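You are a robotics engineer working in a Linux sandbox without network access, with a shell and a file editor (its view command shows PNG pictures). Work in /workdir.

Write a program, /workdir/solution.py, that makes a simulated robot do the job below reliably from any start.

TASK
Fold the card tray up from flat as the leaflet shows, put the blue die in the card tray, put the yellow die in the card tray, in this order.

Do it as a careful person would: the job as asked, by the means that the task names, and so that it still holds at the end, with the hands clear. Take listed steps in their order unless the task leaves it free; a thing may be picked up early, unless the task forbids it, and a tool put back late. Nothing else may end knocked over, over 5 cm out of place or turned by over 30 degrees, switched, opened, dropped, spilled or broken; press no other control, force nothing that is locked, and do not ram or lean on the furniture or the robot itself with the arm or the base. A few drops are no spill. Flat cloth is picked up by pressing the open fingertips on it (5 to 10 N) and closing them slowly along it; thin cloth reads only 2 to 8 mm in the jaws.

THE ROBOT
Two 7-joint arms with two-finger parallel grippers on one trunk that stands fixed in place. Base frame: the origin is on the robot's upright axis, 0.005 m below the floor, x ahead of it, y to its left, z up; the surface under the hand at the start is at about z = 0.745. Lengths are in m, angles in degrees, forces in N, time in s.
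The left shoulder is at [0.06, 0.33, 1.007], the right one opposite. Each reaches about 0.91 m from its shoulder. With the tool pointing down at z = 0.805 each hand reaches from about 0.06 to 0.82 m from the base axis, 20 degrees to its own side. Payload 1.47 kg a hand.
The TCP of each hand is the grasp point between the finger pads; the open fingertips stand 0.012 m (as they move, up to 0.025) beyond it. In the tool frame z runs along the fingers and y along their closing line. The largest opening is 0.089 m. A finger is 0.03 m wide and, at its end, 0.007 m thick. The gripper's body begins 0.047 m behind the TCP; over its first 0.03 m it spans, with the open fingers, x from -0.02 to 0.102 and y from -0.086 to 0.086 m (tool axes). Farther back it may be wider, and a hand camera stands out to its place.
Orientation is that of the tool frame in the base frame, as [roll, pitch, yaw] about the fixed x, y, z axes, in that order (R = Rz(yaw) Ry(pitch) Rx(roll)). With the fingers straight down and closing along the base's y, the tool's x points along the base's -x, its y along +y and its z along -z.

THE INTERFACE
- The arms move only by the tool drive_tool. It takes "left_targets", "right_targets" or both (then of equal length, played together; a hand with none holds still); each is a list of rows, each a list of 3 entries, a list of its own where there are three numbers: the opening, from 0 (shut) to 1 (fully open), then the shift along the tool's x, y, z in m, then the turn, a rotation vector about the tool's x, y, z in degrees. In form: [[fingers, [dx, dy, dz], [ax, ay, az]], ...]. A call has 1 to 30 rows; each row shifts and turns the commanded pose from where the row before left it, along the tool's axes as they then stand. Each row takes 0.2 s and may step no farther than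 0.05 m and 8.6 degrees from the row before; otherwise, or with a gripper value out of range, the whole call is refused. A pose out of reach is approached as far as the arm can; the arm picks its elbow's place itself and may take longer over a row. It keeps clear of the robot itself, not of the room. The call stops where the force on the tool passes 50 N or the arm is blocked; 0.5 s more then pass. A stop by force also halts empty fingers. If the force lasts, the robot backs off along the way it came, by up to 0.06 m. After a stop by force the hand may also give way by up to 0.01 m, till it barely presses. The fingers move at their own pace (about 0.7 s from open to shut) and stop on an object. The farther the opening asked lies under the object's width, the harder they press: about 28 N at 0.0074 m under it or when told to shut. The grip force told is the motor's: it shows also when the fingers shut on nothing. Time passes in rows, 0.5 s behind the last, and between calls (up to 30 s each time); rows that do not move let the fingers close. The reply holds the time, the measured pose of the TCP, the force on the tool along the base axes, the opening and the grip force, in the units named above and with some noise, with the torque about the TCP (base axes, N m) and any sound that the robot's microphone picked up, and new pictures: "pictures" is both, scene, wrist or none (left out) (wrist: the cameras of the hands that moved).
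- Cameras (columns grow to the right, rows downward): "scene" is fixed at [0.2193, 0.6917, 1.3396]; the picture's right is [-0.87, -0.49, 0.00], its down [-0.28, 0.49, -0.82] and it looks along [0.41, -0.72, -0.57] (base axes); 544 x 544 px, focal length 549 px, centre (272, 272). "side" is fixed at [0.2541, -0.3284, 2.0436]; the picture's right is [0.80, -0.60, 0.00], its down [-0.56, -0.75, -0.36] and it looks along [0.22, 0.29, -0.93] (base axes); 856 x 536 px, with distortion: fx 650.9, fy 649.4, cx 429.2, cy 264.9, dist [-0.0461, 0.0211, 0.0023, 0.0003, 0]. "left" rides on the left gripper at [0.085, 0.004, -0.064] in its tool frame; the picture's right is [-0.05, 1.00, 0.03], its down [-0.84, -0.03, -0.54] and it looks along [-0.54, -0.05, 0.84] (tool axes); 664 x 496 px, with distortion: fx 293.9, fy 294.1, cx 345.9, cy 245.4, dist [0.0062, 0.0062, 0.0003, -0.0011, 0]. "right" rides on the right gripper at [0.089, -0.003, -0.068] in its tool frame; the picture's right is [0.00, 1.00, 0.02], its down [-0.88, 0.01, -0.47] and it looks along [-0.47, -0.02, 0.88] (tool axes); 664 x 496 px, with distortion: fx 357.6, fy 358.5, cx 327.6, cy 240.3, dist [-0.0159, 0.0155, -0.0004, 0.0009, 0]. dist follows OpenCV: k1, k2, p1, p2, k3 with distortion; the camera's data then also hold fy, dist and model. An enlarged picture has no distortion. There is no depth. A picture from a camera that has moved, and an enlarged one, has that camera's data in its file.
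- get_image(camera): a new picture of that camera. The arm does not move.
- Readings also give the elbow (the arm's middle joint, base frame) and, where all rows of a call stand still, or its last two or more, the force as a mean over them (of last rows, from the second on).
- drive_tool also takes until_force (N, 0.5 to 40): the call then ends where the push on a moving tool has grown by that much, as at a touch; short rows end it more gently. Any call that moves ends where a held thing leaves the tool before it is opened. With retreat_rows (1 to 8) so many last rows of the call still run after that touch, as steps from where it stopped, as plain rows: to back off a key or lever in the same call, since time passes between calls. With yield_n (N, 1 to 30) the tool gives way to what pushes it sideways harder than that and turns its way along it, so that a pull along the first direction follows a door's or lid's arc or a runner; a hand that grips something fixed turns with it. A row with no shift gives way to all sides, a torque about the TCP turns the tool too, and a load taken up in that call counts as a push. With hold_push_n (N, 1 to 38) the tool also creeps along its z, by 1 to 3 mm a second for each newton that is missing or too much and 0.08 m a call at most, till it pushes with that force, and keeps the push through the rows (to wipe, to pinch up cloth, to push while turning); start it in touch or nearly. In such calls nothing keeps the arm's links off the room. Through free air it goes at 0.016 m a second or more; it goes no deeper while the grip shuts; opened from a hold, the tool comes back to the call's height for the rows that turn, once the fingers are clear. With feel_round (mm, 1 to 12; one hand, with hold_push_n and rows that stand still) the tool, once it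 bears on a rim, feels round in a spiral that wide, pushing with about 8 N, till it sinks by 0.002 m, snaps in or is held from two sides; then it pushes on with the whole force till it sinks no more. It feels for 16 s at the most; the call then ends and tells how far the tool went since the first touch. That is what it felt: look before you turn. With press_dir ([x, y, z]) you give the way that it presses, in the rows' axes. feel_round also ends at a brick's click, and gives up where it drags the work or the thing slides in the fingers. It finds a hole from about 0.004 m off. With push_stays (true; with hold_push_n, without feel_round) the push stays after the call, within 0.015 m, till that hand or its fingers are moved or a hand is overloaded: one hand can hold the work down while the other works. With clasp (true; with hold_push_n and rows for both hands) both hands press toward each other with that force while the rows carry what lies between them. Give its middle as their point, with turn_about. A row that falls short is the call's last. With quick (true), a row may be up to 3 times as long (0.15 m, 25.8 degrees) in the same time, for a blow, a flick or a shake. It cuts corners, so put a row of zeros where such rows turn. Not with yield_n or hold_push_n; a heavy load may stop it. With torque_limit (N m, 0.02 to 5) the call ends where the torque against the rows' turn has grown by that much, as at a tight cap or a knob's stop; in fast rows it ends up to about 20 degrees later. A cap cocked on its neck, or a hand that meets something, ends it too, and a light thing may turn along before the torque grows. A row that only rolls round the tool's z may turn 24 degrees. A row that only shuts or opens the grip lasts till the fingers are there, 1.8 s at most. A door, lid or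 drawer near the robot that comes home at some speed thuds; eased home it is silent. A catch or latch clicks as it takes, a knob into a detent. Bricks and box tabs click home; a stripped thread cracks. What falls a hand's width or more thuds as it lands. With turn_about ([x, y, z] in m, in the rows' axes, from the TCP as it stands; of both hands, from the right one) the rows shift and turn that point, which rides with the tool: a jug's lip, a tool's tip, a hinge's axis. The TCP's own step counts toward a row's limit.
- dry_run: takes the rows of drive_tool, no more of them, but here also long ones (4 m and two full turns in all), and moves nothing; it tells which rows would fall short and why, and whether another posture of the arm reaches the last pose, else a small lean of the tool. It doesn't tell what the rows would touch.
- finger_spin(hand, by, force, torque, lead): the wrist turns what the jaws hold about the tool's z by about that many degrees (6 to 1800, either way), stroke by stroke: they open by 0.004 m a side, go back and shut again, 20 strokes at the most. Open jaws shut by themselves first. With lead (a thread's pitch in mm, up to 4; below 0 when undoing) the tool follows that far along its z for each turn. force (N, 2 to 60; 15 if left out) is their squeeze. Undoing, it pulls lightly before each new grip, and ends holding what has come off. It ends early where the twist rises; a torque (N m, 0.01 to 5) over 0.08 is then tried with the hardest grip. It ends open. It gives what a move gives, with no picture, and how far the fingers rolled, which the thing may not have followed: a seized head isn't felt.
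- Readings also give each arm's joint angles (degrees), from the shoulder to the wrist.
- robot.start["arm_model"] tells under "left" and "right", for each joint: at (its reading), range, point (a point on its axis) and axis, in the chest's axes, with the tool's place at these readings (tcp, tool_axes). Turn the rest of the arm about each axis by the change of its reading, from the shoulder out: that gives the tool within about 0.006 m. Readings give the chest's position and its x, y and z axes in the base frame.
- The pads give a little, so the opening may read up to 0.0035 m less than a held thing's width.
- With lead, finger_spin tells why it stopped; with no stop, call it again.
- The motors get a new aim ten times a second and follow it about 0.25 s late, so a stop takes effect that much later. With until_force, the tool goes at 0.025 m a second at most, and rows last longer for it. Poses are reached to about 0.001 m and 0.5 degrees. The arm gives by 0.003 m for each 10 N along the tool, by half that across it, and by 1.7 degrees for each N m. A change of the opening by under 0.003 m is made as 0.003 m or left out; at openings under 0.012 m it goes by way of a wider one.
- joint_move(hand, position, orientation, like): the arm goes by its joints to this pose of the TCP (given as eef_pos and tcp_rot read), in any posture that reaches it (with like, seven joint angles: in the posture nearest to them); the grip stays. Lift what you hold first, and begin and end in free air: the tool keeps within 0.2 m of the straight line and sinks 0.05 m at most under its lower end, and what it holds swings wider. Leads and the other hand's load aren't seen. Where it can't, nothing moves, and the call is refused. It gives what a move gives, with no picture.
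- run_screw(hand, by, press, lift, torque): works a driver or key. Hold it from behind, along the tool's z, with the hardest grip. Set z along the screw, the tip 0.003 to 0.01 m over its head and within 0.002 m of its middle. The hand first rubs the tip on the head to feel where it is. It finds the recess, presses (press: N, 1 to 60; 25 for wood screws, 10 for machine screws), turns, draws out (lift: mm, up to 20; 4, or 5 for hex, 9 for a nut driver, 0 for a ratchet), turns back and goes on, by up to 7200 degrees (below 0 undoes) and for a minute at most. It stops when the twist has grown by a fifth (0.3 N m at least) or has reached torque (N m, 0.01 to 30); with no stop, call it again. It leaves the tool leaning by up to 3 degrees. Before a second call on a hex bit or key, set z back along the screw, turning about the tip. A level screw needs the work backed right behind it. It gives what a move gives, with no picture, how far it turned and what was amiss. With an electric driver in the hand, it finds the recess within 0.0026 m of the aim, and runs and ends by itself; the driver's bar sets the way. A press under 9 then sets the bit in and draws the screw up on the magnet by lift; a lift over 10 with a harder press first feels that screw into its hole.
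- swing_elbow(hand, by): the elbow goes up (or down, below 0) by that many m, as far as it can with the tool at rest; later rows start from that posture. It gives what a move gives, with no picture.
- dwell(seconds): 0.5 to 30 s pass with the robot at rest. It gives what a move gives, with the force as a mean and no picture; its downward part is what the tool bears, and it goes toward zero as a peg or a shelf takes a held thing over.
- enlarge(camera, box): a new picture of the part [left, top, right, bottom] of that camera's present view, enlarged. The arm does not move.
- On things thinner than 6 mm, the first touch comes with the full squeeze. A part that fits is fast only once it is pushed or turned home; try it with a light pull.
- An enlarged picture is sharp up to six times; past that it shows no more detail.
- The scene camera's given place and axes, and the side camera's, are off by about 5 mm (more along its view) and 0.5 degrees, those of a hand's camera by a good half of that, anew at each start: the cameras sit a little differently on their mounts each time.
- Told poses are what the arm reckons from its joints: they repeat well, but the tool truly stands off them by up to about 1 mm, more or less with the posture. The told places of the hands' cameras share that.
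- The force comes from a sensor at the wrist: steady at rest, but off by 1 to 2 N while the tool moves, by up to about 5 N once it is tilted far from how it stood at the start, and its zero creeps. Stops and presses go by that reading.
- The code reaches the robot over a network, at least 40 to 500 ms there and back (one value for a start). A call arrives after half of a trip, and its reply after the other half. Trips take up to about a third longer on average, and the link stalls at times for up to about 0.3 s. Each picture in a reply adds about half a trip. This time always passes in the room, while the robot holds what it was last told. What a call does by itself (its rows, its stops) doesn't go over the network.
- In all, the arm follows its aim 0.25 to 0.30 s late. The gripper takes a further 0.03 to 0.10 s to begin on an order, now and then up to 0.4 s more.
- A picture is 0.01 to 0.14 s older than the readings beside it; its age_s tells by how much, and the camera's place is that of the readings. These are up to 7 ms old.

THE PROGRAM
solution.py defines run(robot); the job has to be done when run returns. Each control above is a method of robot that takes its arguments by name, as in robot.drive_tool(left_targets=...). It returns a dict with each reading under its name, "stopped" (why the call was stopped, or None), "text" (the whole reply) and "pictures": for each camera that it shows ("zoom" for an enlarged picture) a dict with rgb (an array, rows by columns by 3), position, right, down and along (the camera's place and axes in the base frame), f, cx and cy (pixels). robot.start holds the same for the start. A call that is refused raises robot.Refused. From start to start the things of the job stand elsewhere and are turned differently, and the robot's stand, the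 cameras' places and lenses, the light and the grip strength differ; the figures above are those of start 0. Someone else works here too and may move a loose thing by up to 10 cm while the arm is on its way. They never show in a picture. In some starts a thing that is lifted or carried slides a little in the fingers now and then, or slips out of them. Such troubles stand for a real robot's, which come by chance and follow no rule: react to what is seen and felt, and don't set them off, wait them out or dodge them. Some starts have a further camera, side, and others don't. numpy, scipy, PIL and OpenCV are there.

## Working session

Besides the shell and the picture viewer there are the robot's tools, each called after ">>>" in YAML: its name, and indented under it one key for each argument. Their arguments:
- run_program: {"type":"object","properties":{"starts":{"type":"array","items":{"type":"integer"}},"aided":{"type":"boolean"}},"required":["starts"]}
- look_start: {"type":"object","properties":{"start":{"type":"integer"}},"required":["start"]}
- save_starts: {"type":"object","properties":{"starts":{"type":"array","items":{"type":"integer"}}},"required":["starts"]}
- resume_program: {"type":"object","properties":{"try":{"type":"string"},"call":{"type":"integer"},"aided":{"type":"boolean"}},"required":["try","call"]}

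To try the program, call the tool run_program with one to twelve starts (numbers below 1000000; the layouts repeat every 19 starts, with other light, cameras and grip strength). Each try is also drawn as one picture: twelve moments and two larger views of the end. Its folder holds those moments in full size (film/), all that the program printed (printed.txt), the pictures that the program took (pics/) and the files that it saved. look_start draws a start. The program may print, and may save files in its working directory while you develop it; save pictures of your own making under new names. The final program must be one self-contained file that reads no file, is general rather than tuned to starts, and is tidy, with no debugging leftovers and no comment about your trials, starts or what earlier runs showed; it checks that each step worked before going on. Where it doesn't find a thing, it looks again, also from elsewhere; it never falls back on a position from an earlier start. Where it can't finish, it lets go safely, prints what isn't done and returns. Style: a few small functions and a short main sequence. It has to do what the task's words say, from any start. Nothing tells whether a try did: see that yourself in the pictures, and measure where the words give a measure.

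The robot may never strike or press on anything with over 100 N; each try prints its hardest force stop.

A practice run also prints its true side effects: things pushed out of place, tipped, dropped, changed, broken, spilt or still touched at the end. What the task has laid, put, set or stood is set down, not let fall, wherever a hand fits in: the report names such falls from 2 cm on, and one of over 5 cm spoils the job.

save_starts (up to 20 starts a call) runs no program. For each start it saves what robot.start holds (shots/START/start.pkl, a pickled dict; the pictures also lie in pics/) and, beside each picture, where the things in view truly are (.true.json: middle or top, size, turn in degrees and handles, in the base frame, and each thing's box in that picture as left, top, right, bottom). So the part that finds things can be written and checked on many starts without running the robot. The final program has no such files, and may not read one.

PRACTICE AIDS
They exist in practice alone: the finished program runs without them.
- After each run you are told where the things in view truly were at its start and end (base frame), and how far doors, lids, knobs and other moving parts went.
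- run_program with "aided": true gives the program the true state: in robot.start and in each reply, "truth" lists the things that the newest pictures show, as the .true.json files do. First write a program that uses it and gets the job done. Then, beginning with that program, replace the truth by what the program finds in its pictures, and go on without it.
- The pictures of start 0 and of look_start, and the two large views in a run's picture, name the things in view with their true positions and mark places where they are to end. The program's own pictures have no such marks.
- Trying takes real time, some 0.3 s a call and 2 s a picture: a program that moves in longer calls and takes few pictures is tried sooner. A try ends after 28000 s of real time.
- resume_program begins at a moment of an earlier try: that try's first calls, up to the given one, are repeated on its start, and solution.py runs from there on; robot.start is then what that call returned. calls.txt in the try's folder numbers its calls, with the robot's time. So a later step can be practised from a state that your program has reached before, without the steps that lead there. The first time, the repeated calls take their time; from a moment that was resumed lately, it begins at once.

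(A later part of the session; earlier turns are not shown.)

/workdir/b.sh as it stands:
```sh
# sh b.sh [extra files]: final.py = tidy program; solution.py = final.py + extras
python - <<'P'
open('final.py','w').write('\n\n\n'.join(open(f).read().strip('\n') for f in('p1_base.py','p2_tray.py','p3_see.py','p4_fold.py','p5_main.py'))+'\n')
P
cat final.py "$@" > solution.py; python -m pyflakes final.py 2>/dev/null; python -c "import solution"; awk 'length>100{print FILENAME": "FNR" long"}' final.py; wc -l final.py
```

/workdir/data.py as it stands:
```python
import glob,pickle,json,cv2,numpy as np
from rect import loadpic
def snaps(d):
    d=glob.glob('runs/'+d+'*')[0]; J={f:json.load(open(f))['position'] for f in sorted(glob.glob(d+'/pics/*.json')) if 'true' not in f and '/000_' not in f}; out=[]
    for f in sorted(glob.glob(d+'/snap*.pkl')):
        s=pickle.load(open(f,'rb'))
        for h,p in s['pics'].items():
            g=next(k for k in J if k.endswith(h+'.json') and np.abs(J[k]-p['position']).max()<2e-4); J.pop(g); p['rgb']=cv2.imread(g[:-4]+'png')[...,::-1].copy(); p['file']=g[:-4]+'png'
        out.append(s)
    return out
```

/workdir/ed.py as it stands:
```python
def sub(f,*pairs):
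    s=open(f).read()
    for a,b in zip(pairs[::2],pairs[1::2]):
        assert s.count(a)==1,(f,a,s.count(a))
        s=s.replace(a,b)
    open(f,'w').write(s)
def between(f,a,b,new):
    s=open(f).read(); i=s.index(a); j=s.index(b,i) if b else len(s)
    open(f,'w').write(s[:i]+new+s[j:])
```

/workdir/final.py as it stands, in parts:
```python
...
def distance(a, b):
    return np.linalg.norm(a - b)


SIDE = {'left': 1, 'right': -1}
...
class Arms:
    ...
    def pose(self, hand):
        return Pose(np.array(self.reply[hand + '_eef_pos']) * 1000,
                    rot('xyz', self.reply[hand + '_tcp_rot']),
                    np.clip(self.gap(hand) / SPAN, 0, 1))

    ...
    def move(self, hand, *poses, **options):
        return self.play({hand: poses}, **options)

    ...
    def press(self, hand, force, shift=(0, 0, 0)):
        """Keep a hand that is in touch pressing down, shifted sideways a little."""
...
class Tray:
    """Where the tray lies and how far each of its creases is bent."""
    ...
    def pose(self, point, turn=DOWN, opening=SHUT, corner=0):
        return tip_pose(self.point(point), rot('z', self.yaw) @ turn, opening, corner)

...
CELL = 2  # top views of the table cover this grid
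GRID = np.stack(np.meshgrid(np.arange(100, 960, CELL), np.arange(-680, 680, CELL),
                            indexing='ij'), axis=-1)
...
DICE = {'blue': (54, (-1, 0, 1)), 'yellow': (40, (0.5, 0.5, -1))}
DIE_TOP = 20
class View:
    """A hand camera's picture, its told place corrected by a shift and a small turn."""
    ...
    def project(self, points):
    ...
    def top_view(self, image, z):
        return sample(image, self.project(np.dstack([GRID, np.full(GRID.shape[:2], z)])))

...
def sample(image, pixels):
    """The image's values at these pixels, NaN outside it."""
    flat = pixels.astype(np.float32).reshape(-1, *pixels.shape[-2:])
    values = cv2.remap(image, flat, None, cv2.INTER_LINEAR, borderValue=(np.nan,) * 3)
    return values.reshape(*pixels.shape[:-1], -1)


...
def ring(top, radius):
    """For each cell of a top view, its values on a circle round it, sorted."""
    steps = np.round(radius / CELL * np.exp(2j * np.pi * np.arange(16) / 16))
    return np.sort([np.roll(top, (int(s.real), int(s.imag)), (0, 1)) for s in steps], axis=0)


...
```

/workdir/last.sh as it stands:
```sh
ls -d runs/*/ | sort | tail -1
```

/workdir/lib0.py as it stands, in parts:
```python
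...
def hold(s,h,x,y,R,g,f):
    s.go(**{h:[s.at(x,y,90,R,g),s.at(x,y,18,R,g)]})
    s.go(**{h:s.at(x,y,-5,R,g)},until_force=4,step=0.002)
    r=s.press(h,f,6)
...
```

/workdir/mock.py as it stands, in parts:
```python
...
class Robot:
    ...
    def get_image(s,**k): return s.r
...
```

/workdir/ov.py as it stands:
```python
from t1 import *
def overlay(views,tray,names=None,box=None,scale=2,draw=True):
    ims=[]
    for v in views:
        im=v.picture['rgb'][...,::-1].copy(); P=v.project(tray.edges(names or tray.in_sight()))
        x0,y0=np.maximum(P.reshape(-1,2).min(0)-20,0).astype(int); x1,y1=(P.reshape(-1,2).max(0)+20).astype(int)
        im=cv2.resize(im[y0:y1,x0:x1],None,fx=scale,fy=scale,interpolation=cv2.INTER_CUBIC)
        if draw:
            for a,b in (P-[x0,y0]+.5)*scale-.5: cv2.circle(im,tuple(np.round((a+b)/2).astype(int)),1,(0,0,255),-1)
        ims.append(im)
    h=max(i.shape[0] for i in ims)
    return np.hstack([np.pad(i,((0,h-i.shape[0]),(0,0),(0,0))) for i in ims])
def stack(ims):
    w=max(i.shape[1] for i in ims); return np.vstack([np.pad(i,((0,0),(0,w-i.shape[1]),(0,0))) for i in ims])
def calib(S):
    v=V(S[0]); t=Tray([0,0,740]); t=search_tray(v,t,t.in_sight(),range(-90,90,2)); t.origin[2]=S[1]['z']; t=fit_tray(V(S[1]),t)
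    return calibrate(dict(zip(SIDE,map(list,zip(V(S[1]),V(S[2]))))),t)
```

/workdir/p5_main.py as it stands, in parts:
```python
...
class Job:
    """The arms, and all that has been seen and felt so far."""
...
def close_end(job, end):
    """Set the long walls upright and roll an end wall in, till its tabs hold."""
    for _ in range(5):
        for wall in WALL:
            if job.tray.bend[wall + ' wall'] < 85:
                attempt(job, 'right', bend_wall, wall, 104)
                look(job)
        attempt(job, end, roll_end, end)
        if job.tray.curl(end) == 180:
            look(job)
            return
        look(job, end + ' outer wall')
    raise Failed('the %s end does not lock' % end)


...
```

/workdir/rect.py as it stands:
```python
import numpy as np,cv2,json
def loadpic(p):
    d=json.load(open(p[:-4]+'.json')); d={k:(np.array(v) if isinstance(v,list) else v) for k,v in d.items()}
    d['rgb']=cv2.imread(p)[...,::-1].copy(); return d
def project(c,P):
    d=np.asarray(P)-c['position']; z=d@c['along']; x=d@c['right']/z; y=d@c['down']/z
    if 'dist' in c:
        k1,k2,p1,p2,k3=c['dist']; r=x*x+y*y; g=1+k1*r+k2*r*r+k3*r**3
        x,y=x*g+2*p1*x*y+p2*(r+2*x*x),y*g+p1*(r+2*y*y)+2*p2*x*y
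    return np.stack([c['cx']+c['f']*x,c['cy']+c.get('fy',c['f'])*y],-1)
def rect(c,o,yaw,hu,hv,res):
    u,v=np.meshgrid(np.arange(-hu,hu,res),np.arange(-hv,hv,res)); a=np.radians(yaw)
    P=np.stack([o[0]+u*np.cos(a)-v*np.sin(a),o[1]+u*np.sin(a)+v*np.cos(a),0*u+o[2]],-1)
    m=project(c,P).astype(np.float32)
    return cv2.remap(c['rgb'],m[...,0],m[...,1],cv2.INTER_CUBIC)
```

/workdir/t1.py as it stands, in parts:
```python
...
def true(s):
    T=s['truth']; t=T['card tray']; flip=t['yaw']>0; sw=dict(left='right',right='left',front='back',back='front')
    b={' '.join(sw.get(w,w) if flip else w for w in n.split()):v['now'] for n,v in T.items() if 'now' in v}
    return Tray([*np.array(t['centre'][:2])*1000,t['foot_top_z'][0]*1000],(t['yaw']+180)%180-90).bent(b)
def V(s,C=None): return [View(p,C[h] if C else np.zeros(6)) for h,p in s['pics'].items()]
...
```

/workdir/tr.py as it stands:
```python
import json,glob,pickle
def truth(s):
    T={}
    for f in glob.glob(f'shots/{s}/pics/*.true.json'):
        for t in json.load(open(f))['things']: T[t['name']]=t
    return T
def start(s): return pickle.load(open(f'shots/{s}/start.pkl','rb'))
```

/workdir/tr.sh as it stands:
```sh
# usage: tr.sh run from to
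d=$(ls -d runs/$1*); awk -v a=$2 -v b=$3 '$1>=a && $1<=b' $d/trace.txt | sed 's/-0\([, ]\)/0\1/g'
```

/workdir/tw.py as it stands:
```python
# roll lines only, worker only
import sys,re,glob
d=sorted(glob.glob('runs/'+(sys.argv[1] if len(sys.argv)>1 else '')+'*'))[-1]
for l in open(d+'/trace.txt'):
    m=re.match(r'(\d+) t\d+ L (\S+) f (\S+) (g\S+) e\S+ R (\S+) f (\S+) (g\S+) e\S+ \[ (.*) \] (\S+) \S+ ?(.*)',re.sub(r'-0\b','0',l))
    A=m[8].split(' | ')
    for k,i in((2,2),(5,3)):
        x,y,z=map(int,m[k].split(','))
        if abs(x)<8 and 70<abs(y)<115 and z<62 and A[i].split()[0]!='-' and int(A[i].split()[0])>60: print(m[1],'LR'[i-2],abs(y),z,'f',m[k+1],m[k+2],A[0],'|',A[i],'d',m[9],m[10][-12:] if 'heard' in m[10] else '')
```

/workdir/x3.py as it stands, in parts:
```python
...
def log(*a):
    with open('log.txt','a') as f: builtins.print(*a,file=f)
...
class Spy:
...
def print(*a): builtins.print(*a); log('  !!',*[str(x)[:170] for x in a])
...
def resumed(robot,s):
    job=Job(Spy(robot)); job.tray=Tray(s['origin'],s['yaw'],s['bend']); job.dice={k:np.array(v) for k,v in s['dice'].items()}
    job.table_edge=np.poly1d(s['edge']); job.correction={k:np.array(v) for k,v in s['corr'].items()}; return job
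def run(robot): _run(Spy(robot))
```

```bash
cd /workdir && cat > t6.py <<'E'
from ov import *
import glob
ims=[]
for r in ['035_start%d'%k for k in(0,13,5,7,8)]+['035_start1/']:
    S=snaps(r.rstrip('/')) if r[-1]!='/' else None
    if S is None:
        import data; g=data.glob.glob; data.glob.glob=lambda p:['runs/035_start1'] if p=='runs/035_start1*' else g(p); S=snaps('035_start1')
    row=[]
    for s in S:
        if s['tag']!='die' or 'right' not in s['pics']: continue
        v=V(s)[0]; c=np.array(s['truth']['yellow die']['centre'])*1000+[0,0,11]; x,y=v.project(c).astype(int); im=v.picture['rgb']
        a=np.exp(2j*np.pi*np.arange(16)/16); f=lambda R:np.median(sample(im.astype(np.float32),v.project(c+np.c_[R*a.real,R*a.imag,0*a.real])),0).round()
        print(r,s['call'],f(12),f(33)); row.append(im[y-70:y+70,x-70:x+70,::-1])
    ims.append(np.vstack([row[0],row[-1]]))
cv2.imwrite('pics/o1.png',np.hstack(ims))
E
python t6.py
```

```text
035_start0 410 [238. 188.  82.] [198. 171. 165.]
035_start0 423 [254. 209. 101.] [216. 186. 181.]
035_start0 438 [253. 206. 106.] [133. 104.  80.]
035_start13 395 [216. 168.  90.] [172. 144. 118.]
035_start13 418 [220. 169.  95.] [124.  91.  54.]
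035_start5 384 [228. 209.  60.] [182. 181. 152.]
035_start5 399 [228. 198.  59.] [103.  81.  52.]
035_start7 448 [221. 179.  70.] [156. 148. 117.]
035_start7 463 [212. 173.  74.] [99. 80. 56.]
035_start8 376 [249. 185. 107.] [180. 157. 135.]
035_start8 391 [252. 187. 116.] [135.  96.  79.]
035_start1/ 365 [207. 168. 107.] [168. 160. 143.]
035_start1/ 388 [224. 183. 122.] [98. 80. 59.]
```

View /workdir/pics/o1.png

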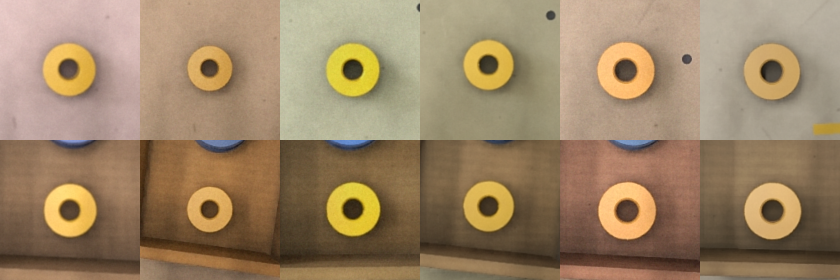

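```bash
cd /workdir && awk '/^## 292 /,/^## 294 /' runs/035_start7/text.txt | grep -vE "joint|elbow|chest" | cut -c1-220 | head -40; for s in 7 0 5 8; do echo == $s; python tw.py 035_start$s | awk '$4<=23' | cut -c1-90 | head -12; done
```

```text
## 292 time_s: 707.8
left_eef_pos: [0.4377, 0.0576, 0.78]
left_tcp_rot: [179.9, 0.3, 177.8]
left_ft_force: [-0.8, -2.8, -0.4]
left_torque: [-0.05, -0.13, 0.03]
left_opening: 0.0257
left_grasp_force: 1.0
right_eef_pos: [0.4326, -0.0763, 0.7711]
right_tcp_rot: [179.0, -30.3, 88.3]
right_ft_force: [-1.7, -0.9, 22.8]
right_still pressing with: 22
right_torque: [0.02, 0.11, 0.0]
right_opening: 0.0148
right_grasp_force: 1.1
## 293 time_s: 709.0
left_eef_pos: [0.4384, 0.0584, 0.7808]
left_tcp_rot: [-179.8, 0.3, 178.0]
left_ft_force: [-1.4, 1.4, 3.9]
left_torque: [-0.03, -0.01, -0.05]
left_opening: 0.0228
left_grasp_force: 5.7
right_eef_pos: [0.4335, -0.0767, 0.7717]
right_tcp_rot: [179.2, -30.2, 88.2]
right_ft_force: [-0.1, -0.5, 0.2]
right_torque: [0.06, -0.05, -0.02]
right_opening: 0.0139
right_grasp_force: 0.1
stops so far: 1, the hardest at 50 N
stopped in row 1 (right hand): the force on the tool passed its limit at 50 N (the readings are from after the stop); the commanded pose is now the measured one
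## 294 time_s: 711.1
== 7
288 L 84 20 f -1,0,2 g31 89 86 | 90 98 48 d 0,0,1 
289 L 84 17 f 0,0,2 g31 89 86 | 90 99 49 d 0,0,1 
290 L 85 10 f 0,-1,2 g31 89 86 | 90 99 55 d 0,0,1 
291 L 87 14 f -1,-2,0 g31 89 86 | 89 98 55 d 0,0,1 
292 L 89 16 f -1,-3,0 g26 89 86 | 89 98 60 d 0,0,1 
293 L 89 17 f -1,1,4 g23 89 86 | 89 96 64 d 1,0,1 
294 L 88 17 f -1,-1,1 g38 89 86 | 88 96 52 d 1,0,1 
315 L 85 19 f -1,0,2 g31 89 86 | 90 96 52 d 1,-1,1 
316 L 85 10 f -1,-1,2 g30 89 86 | 89 97 57 d 1,-1,1 
317 L 87 13 f -1,-2,0 g31 89 86 | 89 97 57 d 1,-1,1 
318 L 89 15 f -1,-3,0 g25 89 86 | 89 98 61 d 1,-1,1 
319 L 90 17 f -2,1,4 g22 89 86 | 89 96 64 d 2,0,1 
== 0
328 L 86 19 f 0,0,3 g29 86 86 | 90 99 49 d 1,1,2 
329 L 86 10 f 1,0,3 g29 86 86 | 90 99 56 d 1,1,2 
330 L 87 12 f 0,-2,0 g29 86 86 | 90 98 57 d 1,1,2 
331 L 89 14 f 0,-4,-2 g24 86 86 | 89 98 62 d 1,1,2 
332 L 91 16 f 0,-5,0 g22 85 86 | 89 90 72 d 1,1,2 
333 L 93 17 f 0,-5,-4 g17 84 86 | 89 78 91 d 1,1,2 
334 L 96 18 f -1,2,-6 g9 84 86 | 90 71 109 d 1,1,2 
335 L 97 18 f 1,-7,-6 g9 84 86 | 90 71 109 d 1,1,2 
336 L 100 20 f 2,-8,-3 g16 84 86 | 90 73 107 d 1,2,2 
337 L 100 14 f 0,-7,6 g16 85 86 | 90 81 99 d 1,2,2 click, click
338 L 95 13 f 0,1,0 g14 87 88 | 90 81 98 d 1,2,2 
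339 L 95 18 f 0,0,0 g31 88 88 | 90 81 98 d 1,2,2 
== 5
302 L 85 18 f 0,-2,2 g30 86 86 | 89 99 50 d 0,0,1 
303 L 85 10 f 0,-1,1 g30 86 86 | 89 98 57 d 0,0,1 
304 L 87 13 f 0,-2,0 g30 86 86 | 89 98 58 d 0,0,1 
305 L 88 16 f 0,-4,-1 g24 86 86 | 89 98 62 d 0,0,1 
306 L 89 17 f 1,-6,0 g22 86 86 | 89 90 72 d 0,0,1 
307 L 92 18 f -2,-2,0 g16 86 86 | 89 75 95 d 0,0,1 
308 L 95 20 f 2,0,-4 g10 87 87 | 90 80 100 d 0,0,1 click, click
309 L 97 20 f 1,-8,-4 g10 87 87 | 90 80 100 d -1,2,1 
310 L 101 21 f 1,-10,-3 g16 87 87 | 90 80 100 d -1,3,1 
311 L 101 13 f 0,-9,5 g16 87 87 | 90 81 100 d -1,3,1 
312 L 96 13 f 0,0,0 g14 87 87 | 90 81 98 d -1,3,1 
313 L 95 19 f 0,0,0 g31 88 87 | 90 81 98 d -1,3,1 
== 8
293 L 85 19 f 0,0,3 g30 86 87 | 90 99 49 d 1,0,1 
294 L 85 11 f 0,0,2 g30 86 87 | 90 99 56 d 1,0,1 
295 L 87 13 f 0,-2,-1 g30 86 87 | 90 98 58 d 1,0,1 
296 L 89 15 f 0,-3,-1 g26 86 87 | 89 98 61 d 1,0,1 
297 L 89 16 f 1,-8,0 g23 86 87 | 89 95 65 d 0,1,1 
298 L 92 18 f 0,-6,-6 g18 86 87 | 89 81 86 d 0,1,1 
299 L 96 19 f -1,-1,-6 g9 86 87 | 90 71 109 d 0,1,1 
300 L 98 19 f 0,-10,-8 g9 86 87 | 90 71 109 d 1,3,1 
301 L 102 21 f 2,-10,-5 g16 86 87 | 90 74 106 d 0,3,1 
302 L 101 14 f -1,-8,6 g16 86 87 | 90 81 100 d 0,3,1 click, click
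303 L 96 13 f 1,1,0 g14 88 88 | 90 81 98 d 0,3,1 
304 L 96 19 f 0,0,0 g31 88 88 | 90 81 98 d 0,3,1 
```

```bash
cd /workdir && sed -i "s#d=glob.glob('runs/'+d+'\*')\[0\]#d='runs/'+d#" data.py && sed -i 's#ls -d runs/$1\*#ls -d runs/$1#' tr.sh && cat > t7.py <<'E'
from ov import *
from tr import *
import glob,os
def variants(view,z):
    c=view.top_view(view.colour-np.median(view.colour,(0,1)),z+DIE_TOP); c=cv2.GaussianBlur(c,(0,0),.7)
    t=c@[.5,.5,-1]; b=c[...,:2].mean(2)
    yield 'log',t
    yield 'lin',t*np.exp(b)
    yield 'mix',np.minimum(t+.5*b,2*t)
    yield 'sum',t+.4*b
def cands(top,width=40):
    top=cv2.morphologyEx(top.astype(np.float32),cv2.MORPH_CLOSE,np.ones((9,9)))
    score=ring(top,.26*width)[3]-ring(top,.5*width+13)[-4]-.15
    n,p=cv2.connectedComponents(np.uint8(score>0)); o=[]
    for k in range(1,n):
        i=p==k
        if score[i].sum()>2: o.append((np.average(GRID[i],0,score[i]),score[i].sum()))
    return o
R={}
for d in sorted(glob.glob('runs/035*')):
    S=snaps(d[5:]); first=min(s['call'] for s in S if s['tag']=='die')
    for s in S[:3:2]+[s for s in S if s['call']>first+12]:
        c=np.array(s['truth']['yellow die']['centre'][:2])*1000; o=true(s).origin
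        for v in V(s):
            for k,top in variants(v,o[2]):
                C=cands(top); r=R.setdefault(k,([],[]))
                if s['tag']=='die' and np.linalg.norm(v.picture['position'][:2]*1000-c)<30: r[0].append(round(max([m for p,m in C if distance(p,c)<8],default=0)))
                r[1].extend((round(m),d[14:],s['call'],*(p-o[:2]).round().astype(int).tolist()) for p,m in C if distance(p,c)>30)
for k,(a,b) in R.items(): print(k,sorted(a),'\n  near',[x for x in sorted(b)[::-1] if np.hypot(*x[3:])<400][:6],'\n  far',sorted(b)[::-1][:5])
E
time python t7.py
```

```text
log [0, 0, 3, 12, 13, 17, 17, 17, 30, 31, 35, 46, 69] 
  near [] 
  far [(29, '1', 4, 386, -398), (23, '8', 4, 284, -417), (23, '1', 13, 359, -372), (20, '8', 397, 329, -381), (5, '8', 397, 200, -475)]
lin [0, 6, 17, 17, 18, 25, 28, 33, 36, 39, 43, 73, 80] 
  near [] 
  far [(21, '13', 13, 289, -662), (19, '1', 4, 387, -398), (15, '8', 4, 285, -418), (11, '8', 397, 330, -381), (11, '1', 13, 360, -374)]
mix [2, 11, 20, 20, 22, 25, 30, 30, 33, 38, 41, 66, 73] 
  near [(5, '7', 460, -204, -227), (5, '13', 4, -172, 332), (4, '7', 442, -204, -228), (3, '8', 388, -204, -245), (2, '5', 4, 163, -302)] 
  far [(24, '1', 4, 387, -398), (21, '1', 13, 360, -374), (16, '8', 4, 285, -418), (14, '8', 397, 329, -381), (8, '8', 4, -351, -531)]
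sum [0, 8, 16, 18, 18, 22, 23, 28, 30, 35, 37, 62, 70] 
  near [(5, '13', 4, -172, 331), (3, '7', 460, -204, -227), (3, '7', 442, -204, -228)] 
  far [(25, '1', 4, 387, -398), (22, '1', 13, 360, -373), (17, '8', 4, 285, -417), (15, '8', 397, 329, -381), (6, '8', 4, -351, -531)]/workdir/t7.py:13: RuntimeWarning: overflow encountered in subtract
  score=ring(top,.26*width)[3]-ring(top,.5*width+13)[-4]-.15

real	0m25.738s
user	0m24.422s
sys	0m1.858s
```

```bash
cd /workdir && python - <<'E'
from ed import *
between('t7.py',"    yield 'log'","    n,p=",'''    for w in .5,.8,1.2:
        for m in 0,1: yield (w,m),t+w*b
def cands(top,width=40):
    if k[1]: score=ring(top,.3*width)[5]-ring(top,.5*width+13)[-4]-.15
    else: score=ring(top,.3*width)[4]-ring(top,.5*width+13)[-3]-.15
''')
E
python t7.py
```

```text
Traceback (most recent call last):
  File "/workdir/t7.py", line 24, in <module>
    C=cands(top); r=R.setdefault(k,([],[]))
  File "/workdir/t7.py", line 10, in cands
    if k[1]: score=ring(top,.3*width)[5]-ring(top,.5*width+13)[-4]-.15
       ^
UnboundLocalError: cannot access local variable 'k' where it is not associated with a value
```

```bash
cd /workdir && sed -i 's/for k in range(1,n)/for j in range(1,n)/; s/i=p==k/i=p==j/' t7.py && python t7.py
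```

```text
(0.5, 0) [0, 5, 8, 9, 11, 12, 14, 16, 17, 20, 21, 40, 40] 
  near [] 
  far [(16, '1', 13, 362, -375), (12, '1', 4, 387, -399), (9, '8', 397, 330, -381), (9, '8', 4, 285, -418)]
(0.5, 1) [0, 6, 10, 10, 15, 16, 16, 18, 18, 22, 23, 44, 45] 
  near [(9, '7', 460, -205, -228), (8, '7', 442, -205, -228), (7, '13', 4, -172, 330), (7, '1', 388, -185, -199), (4, '8', 388, -205, -245), (4, '7', 448, -192, -208)] 
  far [(24, '1', 13, 362, -376), (15, '1', 4, 387, -399), (11, '8', 397, 330, -381), (11, '8', 4, 285, -418), (9, '7', 460, -205, -228)]
(0.8, 0) [3, 7, 8, 9, 12, 14, 16, 18, 19, 19, 21, 40, 47] 
  near [] 
  far [(9, '1', 4, 388, -399), (7, '1', 13, 362, -375), (6, '8', 397, 330, -381), (6, '8', 4, 285, -418)]
(0.8, 1) [4, 10, 11, 11, 18, 18, 21, 21, 22, 22, 24, 44, 53] 
  near [(18, '7', 460, -203, -227), (14, '7', 442, -205, -228), (14, '13', 4, -172, 330), (14, '1', 388, -185, -199), (10, '13', 392, -165, 101), (8, '7', 448, -192, -208)] 
  far [(18, '7', 460, -203, -227), (14, '7', 442, -205, -228), (14, '13', 4, -172, 330), (14, '1', 388, -185, -199), (12, '1', 4, 388, -399)]
(1.2, 0) [5, 7, 10, 12, 13, 16, 18, 18, 22, 22, 24, 39, 55] 
  near [(3, '8', 13, 306, 6), (2, '7', 427, 201, 254), (2, '7', 13, 179, -13), (2, '5', 13, 313, 65), (2, '1', 13, 312, 39)] 
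  far [(6, '1', 4, 389, -400), (5, '8', 13, 228, -475), (3, '8', 397, 331, -381), (3, '8', 13, 306, 6), (3, '8', 4, 286, -418)]
(1.2, 1) [8, 11, 11, 17, 18, 20, 20, 25, 27, 27, 31, 44, 64] 
  near [(30, '7', 460, -203, -227), (28, '7', 442, -203, -228), (23, '1', 388, -185, -199), (22, '13', 4, -172, 330), (19, '0', 4, -36, 366), (18, '13', 392, -165, 100)] 
  far [(30, '7', 460, -203, -227), (28, '7', 442, -203, -228), (23, '1', 388, -185, -199), (22, '13', 4, -172, 330), (19, '0', 4, -36, 366)]
```

```bash
cd /workdir && cat > t7.py <<'E'
from ov import *
from tr import *
import glob,os
def cands(view,name,z,w):
    width,tint=DICE[name]; votes=[]
    top=view.top_view(view.colour-np.median(view.colour,(0,1)),z+DIE_TOP); hue=top@tint; glow=np.where(hue>.15,hue+w*top.max(2),-9)
    for level in np.arange(-.2,2,.05):
        for c in cv2.findContours(np.uint8(glow>level),cv2.RETR_LIST,cv2.CHAIN_APPROX_NONE)[0]:
            if len(c)<25: continue
            m,r=cv2.minEnclosingCircle(c); fill=-cv2.contourArea(c,True)/(np.pi*r*r)
            if .8<2*r*CELL/width<1.3 and fill>.45: votes.append([*(GRID[0,0]+CELL*np.array(m[::-1])),fill**4])
    o=[]; votes=np.array(votes)
    while len(votes):
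        i=np.linalg.norm(votes[:,:2]-votes[votes[:,2].argmax(),:2],axis=1)<10; o.append((np.average(votes[i,:2],0,votes[i,2]),votes[i,2].sum())); votes=votes[~i]
    return o
R={}
def test(v,T,o,tag,ref,close):
    for n in DICE:
        c=np.array(T[n+' die']['centre'][:2])*1000
        for w in .5,1:
            C=cands(v,n,o[2],w); r=R.setdefault((n,w),([],[],[],[]))
            b=max([(m,distance(p,c)) for p,m in C if distance(p,c)<16],default=(0,0))
            if close and np.linalg.norm(v.picture['position'][:2]*1000-c)<30: r[0].append(round(float(b[0]),1)); r[3].append(b[1])
            if ref==n: r[2].append(round(b[0]))
            r[1].extend((round(float(m),1),tag,*(p-o[:2]).round().astype(int).tolist()) for p,m in C if distance(p,c)>30)
for d in sorted(glob.glob('runs/035*')):
    S=snaps(d[5:]); first=min(s['call'] for s in S if s['tag']=='die')
    for s in S[:3:2]+[s for s in S if s['call']>=first]:
        for v in V(s): test(v,s['truth'],true(s).origin,'%s:%d'%(d[14:],s['call']),None,s['tag']=='die')
for s in range(19):
    S=start(s); T=truth(s)
    for h,n in zip(SIDE,DICE): test(View(S['pictures'][h],np.zeros(6)),T,np.array(T['card tray']['centre'])*1000,'s%d'%s,n,False)
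for k,(a,b,c,e) in R.items(): print(k,sorted(a),'err %.1f'%max(e),'\n  start',sorted(c),'\n  near',[x for x in sorted(b)[::-1] if np.hypot(*x[2:])<430][:6],'\n  far',sorted(b)[::-1][:5])
E
time python t7.py
```

```text
('blue', 0.5) [13.4, 13.6, 13.9, 15.4, 15.4, 15.9, 16.3, 16.6, 17.1, 17.3, 18.8, 20.2, 20.2] err 3.9 
  start [0, 1, 2, 3, 7, 8, 8, 9, 10, 10, 10, 12, 12, 12, 12, 13, 14, 14, 15] 
  near [(1.2, 's1', 358, 63), (0.3, '7:421', -188, -8), (0.2, '8:393', -183, 4), (0.2, '1:347', 186, 114), (0.1, '5:4', 262, -308), (0.1, '1:390', -131, 42)] 
  far [(1.2, 's1', 358, 63), (0.8, 's13', 217, -595), (0.7, 's16', 165, -519), (0.6, 's7', 110, -509), (0.6, 's4', 224, -529)]
('blue', 1) [14.1, 15.3, 15.4, 17.0, 18.5, 18.8, 19.1, 19.3, 19.4, 21.6, 23.4, 24.0, 24.4] err 4.1 
  start [0, 1, 3, 5, 6, 9, 9, 10, 10, 10, 10, 11, 12, 12, 12, 13, 14, 15, 16] 
  near [(1.6, 's1', 358, 63), (0.2, '1:347', 185, 114), (0.2, '0:435', 335, 77), (0.1, 's13', 412, -8), (0.1, '7:463', -289, -44), (0.1, '7:421', -189, -1)] 
  far [(1.6, 's1', 358, 63), (0.2, 's13', 554, -629), (0.2, '1:347', 185, 114), (0.2, '0:435', 335, 77), (0.1, 's8', 467, 36)]
('yellow', 0.5) [2.1, 4.5, 7.6, 9.3, 9.8, 10.2, 10.6, 12.3, 12.5, 12.7, 13.3, 13.8, 18.3] err 4.4 
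  start [2, 2, 3, 3, 3, 3, 3, 3, 4, 4, 4, 5, 7, 7, 7, 7, 8, 9, 13] 
  near [(2.1, 's16', 293, -290), (0.7, 's12', 225, -347), (0.6, 's15', 263, -82), (0.4, '1:394', 211, 78), (0.4, '1:371', 211, 80), (0.4, '1:362', 268, 129)] 
  far [(5.1, '8:397', 329, -381), (4.5, '8:4', 285, -417), (2.2, 's18', 256, -508), (2.1, 's16', 293, -290), (1.3, 's9', 288, -383)]
('yellow', 1) [4.0, 8.2, 9.8, 10.7, 11.8, 12.9, 13.3, 14.1, 14.6, 15.6, 15.6, 16.5, 19.7] err 4.6 
  start [2, 3, 3, 3, 4, 4, 4, 5, 5, 7, 7, 7, 8, 8, 9, 9, 9, 10, 15] 
  near [(2.9, 's16', 293, -289), (1.3, 's12', 227, -349), (0.4, '1:362', 268, 128), (0.4, '0:446', 368, 104), (0.3, '1:394', 209, 79), (0.3, '13:392', -1, -40)] 
  far [(5.1, '8:397', 329, -381), (4.5, '8:4', 285, -417), (2.9, 's16', 293, -289), (2.2, 's18', 257, -508), (1.8, 's9', 289, -384)]
real	1m16.271s
user	1m15.597s
sys	0m4.052s
```

```bash
cd /workdir && python - <<'E'
from ed import *
between('p3_see.py','def find_die',None,'''def round_patches(view, name, z):
    """Middle and roundness of each patch of a die's size and tint, at many thresholds."""
    width, tint = DICE[name]
    top = view.top_view(view.colour - np.median(view.colour, (0, 1)), z + DIE_TOP)
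    glow = np.where(top @ tint > 0.15, top @ tint + top.max(axis=2), -np.inf)
    for level in np.arange(-0.3, 2, 0.05):
        outlines, _ = cv2.findContours(np.uint8(glow > level), cv2.RETR_LIST, cv2.CHAIN_APPROX_NONE)
        for outline in outlines:
            (column, row), radius = cv2.minEnclosingCircle(outline)
            if 0.8 < 2 * radius * CELL / width < 1.3:
                fill = -cv2.contourArea(outline, oriented=True) / (np.pi * radius ** 2)
                if fill > 0.45:
                    yield np.append(GRID[0, 0] + [CELL * row, CELL * column], z), fill ** 4


def find_die(views, name, near):
    """Where a die shows most clearly near a point of the table, or None."""
    patches = [patch for view in views for patch in round_patches(view, name, near[2])]
    best, found = 0, None
    for middle, _ in patches:
        places, weights = zip(*(patch for patch in patches if distance(patch[0], middle) < 15))
        score = np.sqrt(sum(weights)) * np.exp(-distance(middle, near) / 100)
        if sum(weights) > 0.8 and score > best:
            best, found = score, np.average(places, 0, weights)
    return found
''')
E
cat > t8.py <<'E'
from ov import *
from tr import *
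import glob
for s in range(19):
    S=start(s); T=truth(s); v=[View(S['pictures'][h],np.zeros(6)) for h in SIDE]; o=np.array(T['card tray']['centre'])*1000
    print(s,*[(lambda f:None if f is None else (f-np.array(T[n+' die']['centre'])*1000)[:2].round())(find_die(v,n,o)) for n in DICE],end=' | ')
S=snaps('035_start8'); ims=[]
for s in S:
    if s['call'] in(4,397):
        v=V(s)[1]; t=np.nan_to_num(v.top_view(v.picture['rgb'].astype(np.float32),753))[150:380,80:260]; ims.append(cv2.resize(t[::-1,::-1,::-1],None,fx=2,fy=2))
cv2.imwrite('pics/o1.png',np.hstack(ims))
E
python t8.py
```

```text
0 [-7. -2.] [-7.  4.] | 1 [ 2. -3.] [-1. -0.] | 2 [ 2. -4.] [1. 6.] | 3 [-3.  2.] [-5.  5.] | 4 [-5. -6.] [-8.  4.] | 5 [-7.  6.] [-6.  2.] | 6 [-2. -3.] [-3.  2.] | 7 [-1. -1.] [-6. -2.] | 8 [-5. -2.] [-2. -3.] | 9 [-5. -3.] [-11.   1.] | 10 [-3. -7.] [-6. -1.] | 11 [-6. -3.] [-4.  1.] | 12 [ 3. -5.] [-3.  2.] | 13 [-1. -2.] [-5.  1.] | 14 [-1. -3.] [-3.  1.] | 15 [-6. -0.] [-2.  3.] | 16 None [-3.  1.] | 17 [-8. -5.] [ 1. -4.] | 18 [ 3. -3.] [-7.  1.] | [ WARN:0@16.979] global loadsave.cpp:1063 imwrite_ Unsupported depth image for selected encoder is fallbacked to CV_8U.
```

View /workdir/pics/o1.png

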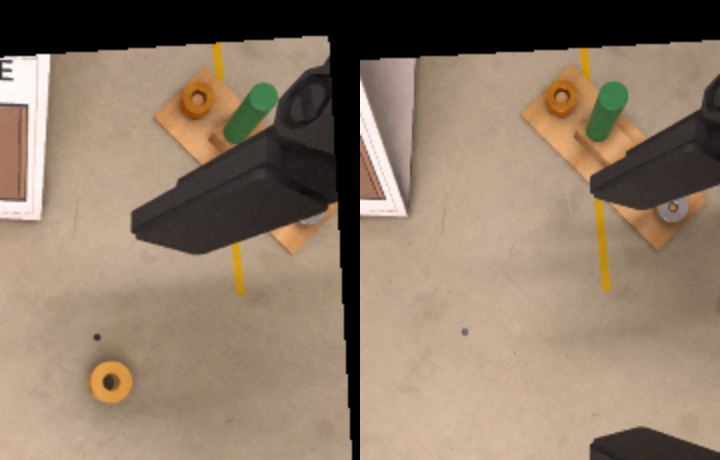

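```bash
cd /workdir && sed -i 's/if 0.8 < 2 \* radius/if 0.82 < 2 * radius/' p3_see.py && python - <<'E'
from ed import *
sub('x3.py',"    job=Job(Spy(robot)); job.tray=Tray(s","    r=Spy(robot); r.start=dict(robot.start); r.start['pictures']={h:r.get_image(camera=h)['pictures'][h] for h in SIDE}; r.get_image(camera='side')\n    job=Job(r); job.tray=Tray(s")
import pickle
s=pickle.load(open('runs/035_start7/state275.pkl','rb'))
open('y3.py','w').write('STATE=%r\n'%s+'''
def run(robot):
    job=resumed(robot,STATE); arms=job.arms; pose=partial(straddling,job.tray,'left')
    def go(a,b,n):
        for t in np.linspace(a,b,n+1)[1:]:
            try: arms.move('left',pose(t[:2],t[2:]),step=4)
            except Failed as e: log(job.spy.n,str(e)[:90]); arms.press('right',22)
    A,B=(77,16,102,16),(82,18,102,18)
    go(A,B,1); go(B,(70,10,100,10),2); go((72,14,102,14),A,1); go(A,B,1); go(B,(70,10,100,10),2); go((72,14,102,14),A,1); go(A,B,2); go(B,(86,20,102,20),1)
''')
E
sh b.sh x3.py y3.py
```

```text
1006 final.py
```

>>> resume_program:
  try: "runs/035_start7"
  call: 292
  aided: true

```text
start 7: the program ran to its end; ended at 729 s after 16 calls; force stops 0; side effects: card tray is still touched; card tray left side is still touched; card tray left inner is still touched; picture: runs/036_start7/film.png
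truly, at the start (base frame, m): card tray middle [0.489, -0.09, 0.74], turned -117.0 degrees; blue die middle [0.479, 0.282, 0.751], turned -137.0 degrees; card tray inside top [0.493, -0.091, 0.742], turned -117.0 degrees; yellow die middle [0.454, -0.325, 0.75], turned 22.0 degrees; card tray right inner wall middle [0.406, -0.254, 0.74], turned to 0.0 degrees (shut 90.0, open 0.0); card tray right wall top middle [0.419, -0.228, 0.74], turned to 0.0 degrees (shut 90.0, open 0.0); card tray right back ear middle [0.512, -0.238, 0.74], turned to 0.0 degrees (shut 90.0, open 0.0); card tray right outer wall middle [0.433, -0.201, 0.74], turned to 0.0 degrees (shut 90.0, open 0.0); card tray right front ear middle [0.357, -0.159, 0.74], turned to 0.0 degrees (shut 90.0, open 0.0); card tray left front ear middle [0.467, 0.059, 0.74], turned to 0.0 degrees (shut 90.0, open 0.0); thick washer middle [0.59, -0.435, 0.75], turned -131.0 degrees; card tray left inner wall middle [0.573, 0.075, 0.74], turned to 0.0 degrees (shut 90.0, open 0.0); card tray left wall top middle [0.559, 0.049, 0.74], turned to 0.0 degrees (shut 90.0, open 0.0); card tray left outer wall middle [0.546, 0.022, 0.74], turned to 0.0 degrees (shut 90.0, open 0.0); card tray back wall middle [0.568, -0.129, 0.74], turned to 0.0 degrees (shut 90.0, open 0.0); roller pin middle [0.632, -0.473, 0.766], turned -131.0 degrees
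truly, at the end (base frame, m): card tray middle [0.434, -0.03, 0.74], turned -92.0 degrees; blue die middle [0.479, 0.282, 0.751], turned -137.0 degrees; card tray inside top [0.438, -0.03, 0.742], turned -92.0 degrees; yellow die middle [0.454, -0.325, 0.75], turned 22.0 degrees; card tray left wall top middle [0.437, 0.066, 0.794], turned to 83.3 degrees (shut 90.0, open 0.0); card tray left inner wall middle [0.437, 0.056, 0.769], turned to 82.6 degrees (shut 90.0, open 0.0); card tray left outer wall middle [0.437, 0.069, 0.767], turned to 88.7 degrees (shut 90.0, open 0.0); card tray left front ear middle [0.402, 0.066, 0.766], turned to 89.5 degrees (shut 90.0, open 0.0); card tray right front ear middle [0.396, -0.126, 0.766], turned to 86.0 degrees (shut 90.0, open 0.0); card tray right back ear middle [0.467, -0.128, 0.767], turned to 85.7 degrees (shut 90.0, open 0.0); card tray right outer wall middle [0.43, -0.146, 0.76], turned to 48.1 degrees (shut 90.0, open 0.0); card tray front wall middle [0.372, -0.028, 0.767], turned to 88.7 degrees (shut 90.0, open 0.0); card tray back wall middle [0.497, -0.032, 0.767], turned to 86.3 degrees (shut 90.0, open 0.0); card tray right inner wall middle [0.429, -0.185, 0.805], turned to 1.3 degrees (shut 90.0, open 0.0); card tray leaflet middle [0.746, 0.04, 0.872], turned -85.0 degrees; thick washer middle [0.59, -0.435, 0.75], turned -131.0 degrees
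truly, parts that move: card tray right inner wall turns from 90 (shut) to 0 (open) degrees: 0 at the start, 0 to 9 on the way, 1.3 at the end; card tray right wall top turns from 90 (shut) to 0 (open) degrees: 0 at the start, 0 to 10.1 on the way, 1.3 at the end; card tray right back ear turns from 90 (shut) to 0 (open) degrees: 0 at the start, -27.9 to 146.5 on the way, 85.7 at the end; card tray right outer wall turns from 90 (shut) to 0 (open) degrees: 0 at the start, 0 to 90.5 on the way, 48.1 at the end; card tray right front ear turns from 90 (shut) to 0 (open) degrees: 0 at the start, -45.2 to 146.9 on the way, 86 at the end; card tray left front ear turns from 90 (shut) to 0 (open) degrees: 0 at the start, -45.2 to 149.1 on the way, 89.5 at the end; card tray left inner wall turns from 90 (shut) to 0 (open) degrees: 0 at the start, 0 to 82.6 on the way, 82.6 at the end; card tray left wall top turns from 90 (shut) to 0 (open) degrees: 0 at the start, 0 to 99.8 on the way, 83.3 at the end
```

```bash
cd /workdir && d=$(sh last.sh); cat $d/log.txt; sed 's/-0\([, ]\)/0\1/g; s/| 48 1 1 \]/]/; s/| .. .. 86 86 //' $d/trace.txt | cut -c1-150
```

```text
4 t711 L -1,90,17 f 1,-8,0 g23 e0,-2,-1 R 0,-32,10 f -2,0,23 g15 e0,1,0 [ 89 86 | 89 97 63 ] 0,1,1 -2 
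5 t713 L 0,89,14 f 0,-1,1 g26 e0,1,0 R 0,-32,10 f -2,0,22 g15 e0,1,0 [ 89 86 | 89 98 61 ] 0,1,1 -2 
6 t714 L 0,86,10 f -1,-1,1 g31 e0,1,0 R 0,-32,10 f -1,1,22 g15 e0,1,0 [ 89 86 | 89 98 56 ] 0,1,1 -2 
7 t715 L 0,90,16 f -1,-2,0 g25 e0,0,0 R 0,-32,10 f -1,1,22 g15 e0,1,0 [ 89 86 | 89 98 61 ] 0,1,1 -2 
8 t716 L -1,90,18 f -1,-6,-1 g22 e-1,-1,0 R 0,-32,10 f -2,0,24 g15 e0,1,0 [ 89 86 | 89 97 63 ] 0,1,1 -2 
9 t718 L 0,90,14 f 0,-1,2 g25 e0,1,0 R 0,-32,10 f -1,1,22 g15 e0,1,0 [ 89 86 | 89 98 62 ] 0,1,1 -2 
10 t720 L 0,86,10 f 0,0,2 g31 e0,1,0 R 0,-32,10 f -1,1,22 g15 e0,1,0 [ 89 86 | 89 98 57 ] 0,1,1 -2 
11 t722 L -1,90,15 f -1,-2,0 g24 e-1,0,-1 R 0,-32,10 f -1,1,22 g15 e0,1,0 [ 89 86 | 89 98 62 ] 0,1,1 -2 stopped in row 2 (left hand): 
12 t723 L 0,89,16 f -2,0,0 g24 e0,0,0 R 0,-32,10 f -1,0,22 g15 e0,1,0 [ 89 86 | 89 98 61 ] 0,1,1 -2 
13 t724 L 0,91,17 f -1,0,0 g22 e0,0,0 R 0,-32,10 f -1,0,22 g15 e0,1,0 [ 89 86 | 89 92 70 ] 0,1,1 -2 stopped in row 1 (left hand): 
14 t725 L 0,91,17 f 0,0,0 g21 e0,1,0 R 0,-32,10 f -1,1,23 g15 e0,1,0 [ 89 86 | 89 89 74 ] 0,1,1 -2 
15 t728 L 0,92,18 f 0,-1,0 g20 e0,0,0 R 0,-32,10 f -1,0,22 g15 e0,1,0 [ 89 86 | 89 86 78 ] 0,1,1 -2 
16 t729 L 0,92,19 f 0,-4,0 g19 e0,-1,-1 R 0,-32,10 f -1,0,23 g15 e0,1,0 [ 89 86 | 89 83 82 ] 0,1,1 -2 cat: runs/036_start7//log.txt: No such file or directory
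```

```bash
cd /workdir && python - <<'E'
from ed import *
sub('p5_main.py','''till its tabs hold."""
    for _ in range(5):''','''till its tabs hold."""
    for _ in range(6):''')
E
sh b.sh x3.py && python mock.py | tail -1
```

```text
1006 final.py
ok 425
```

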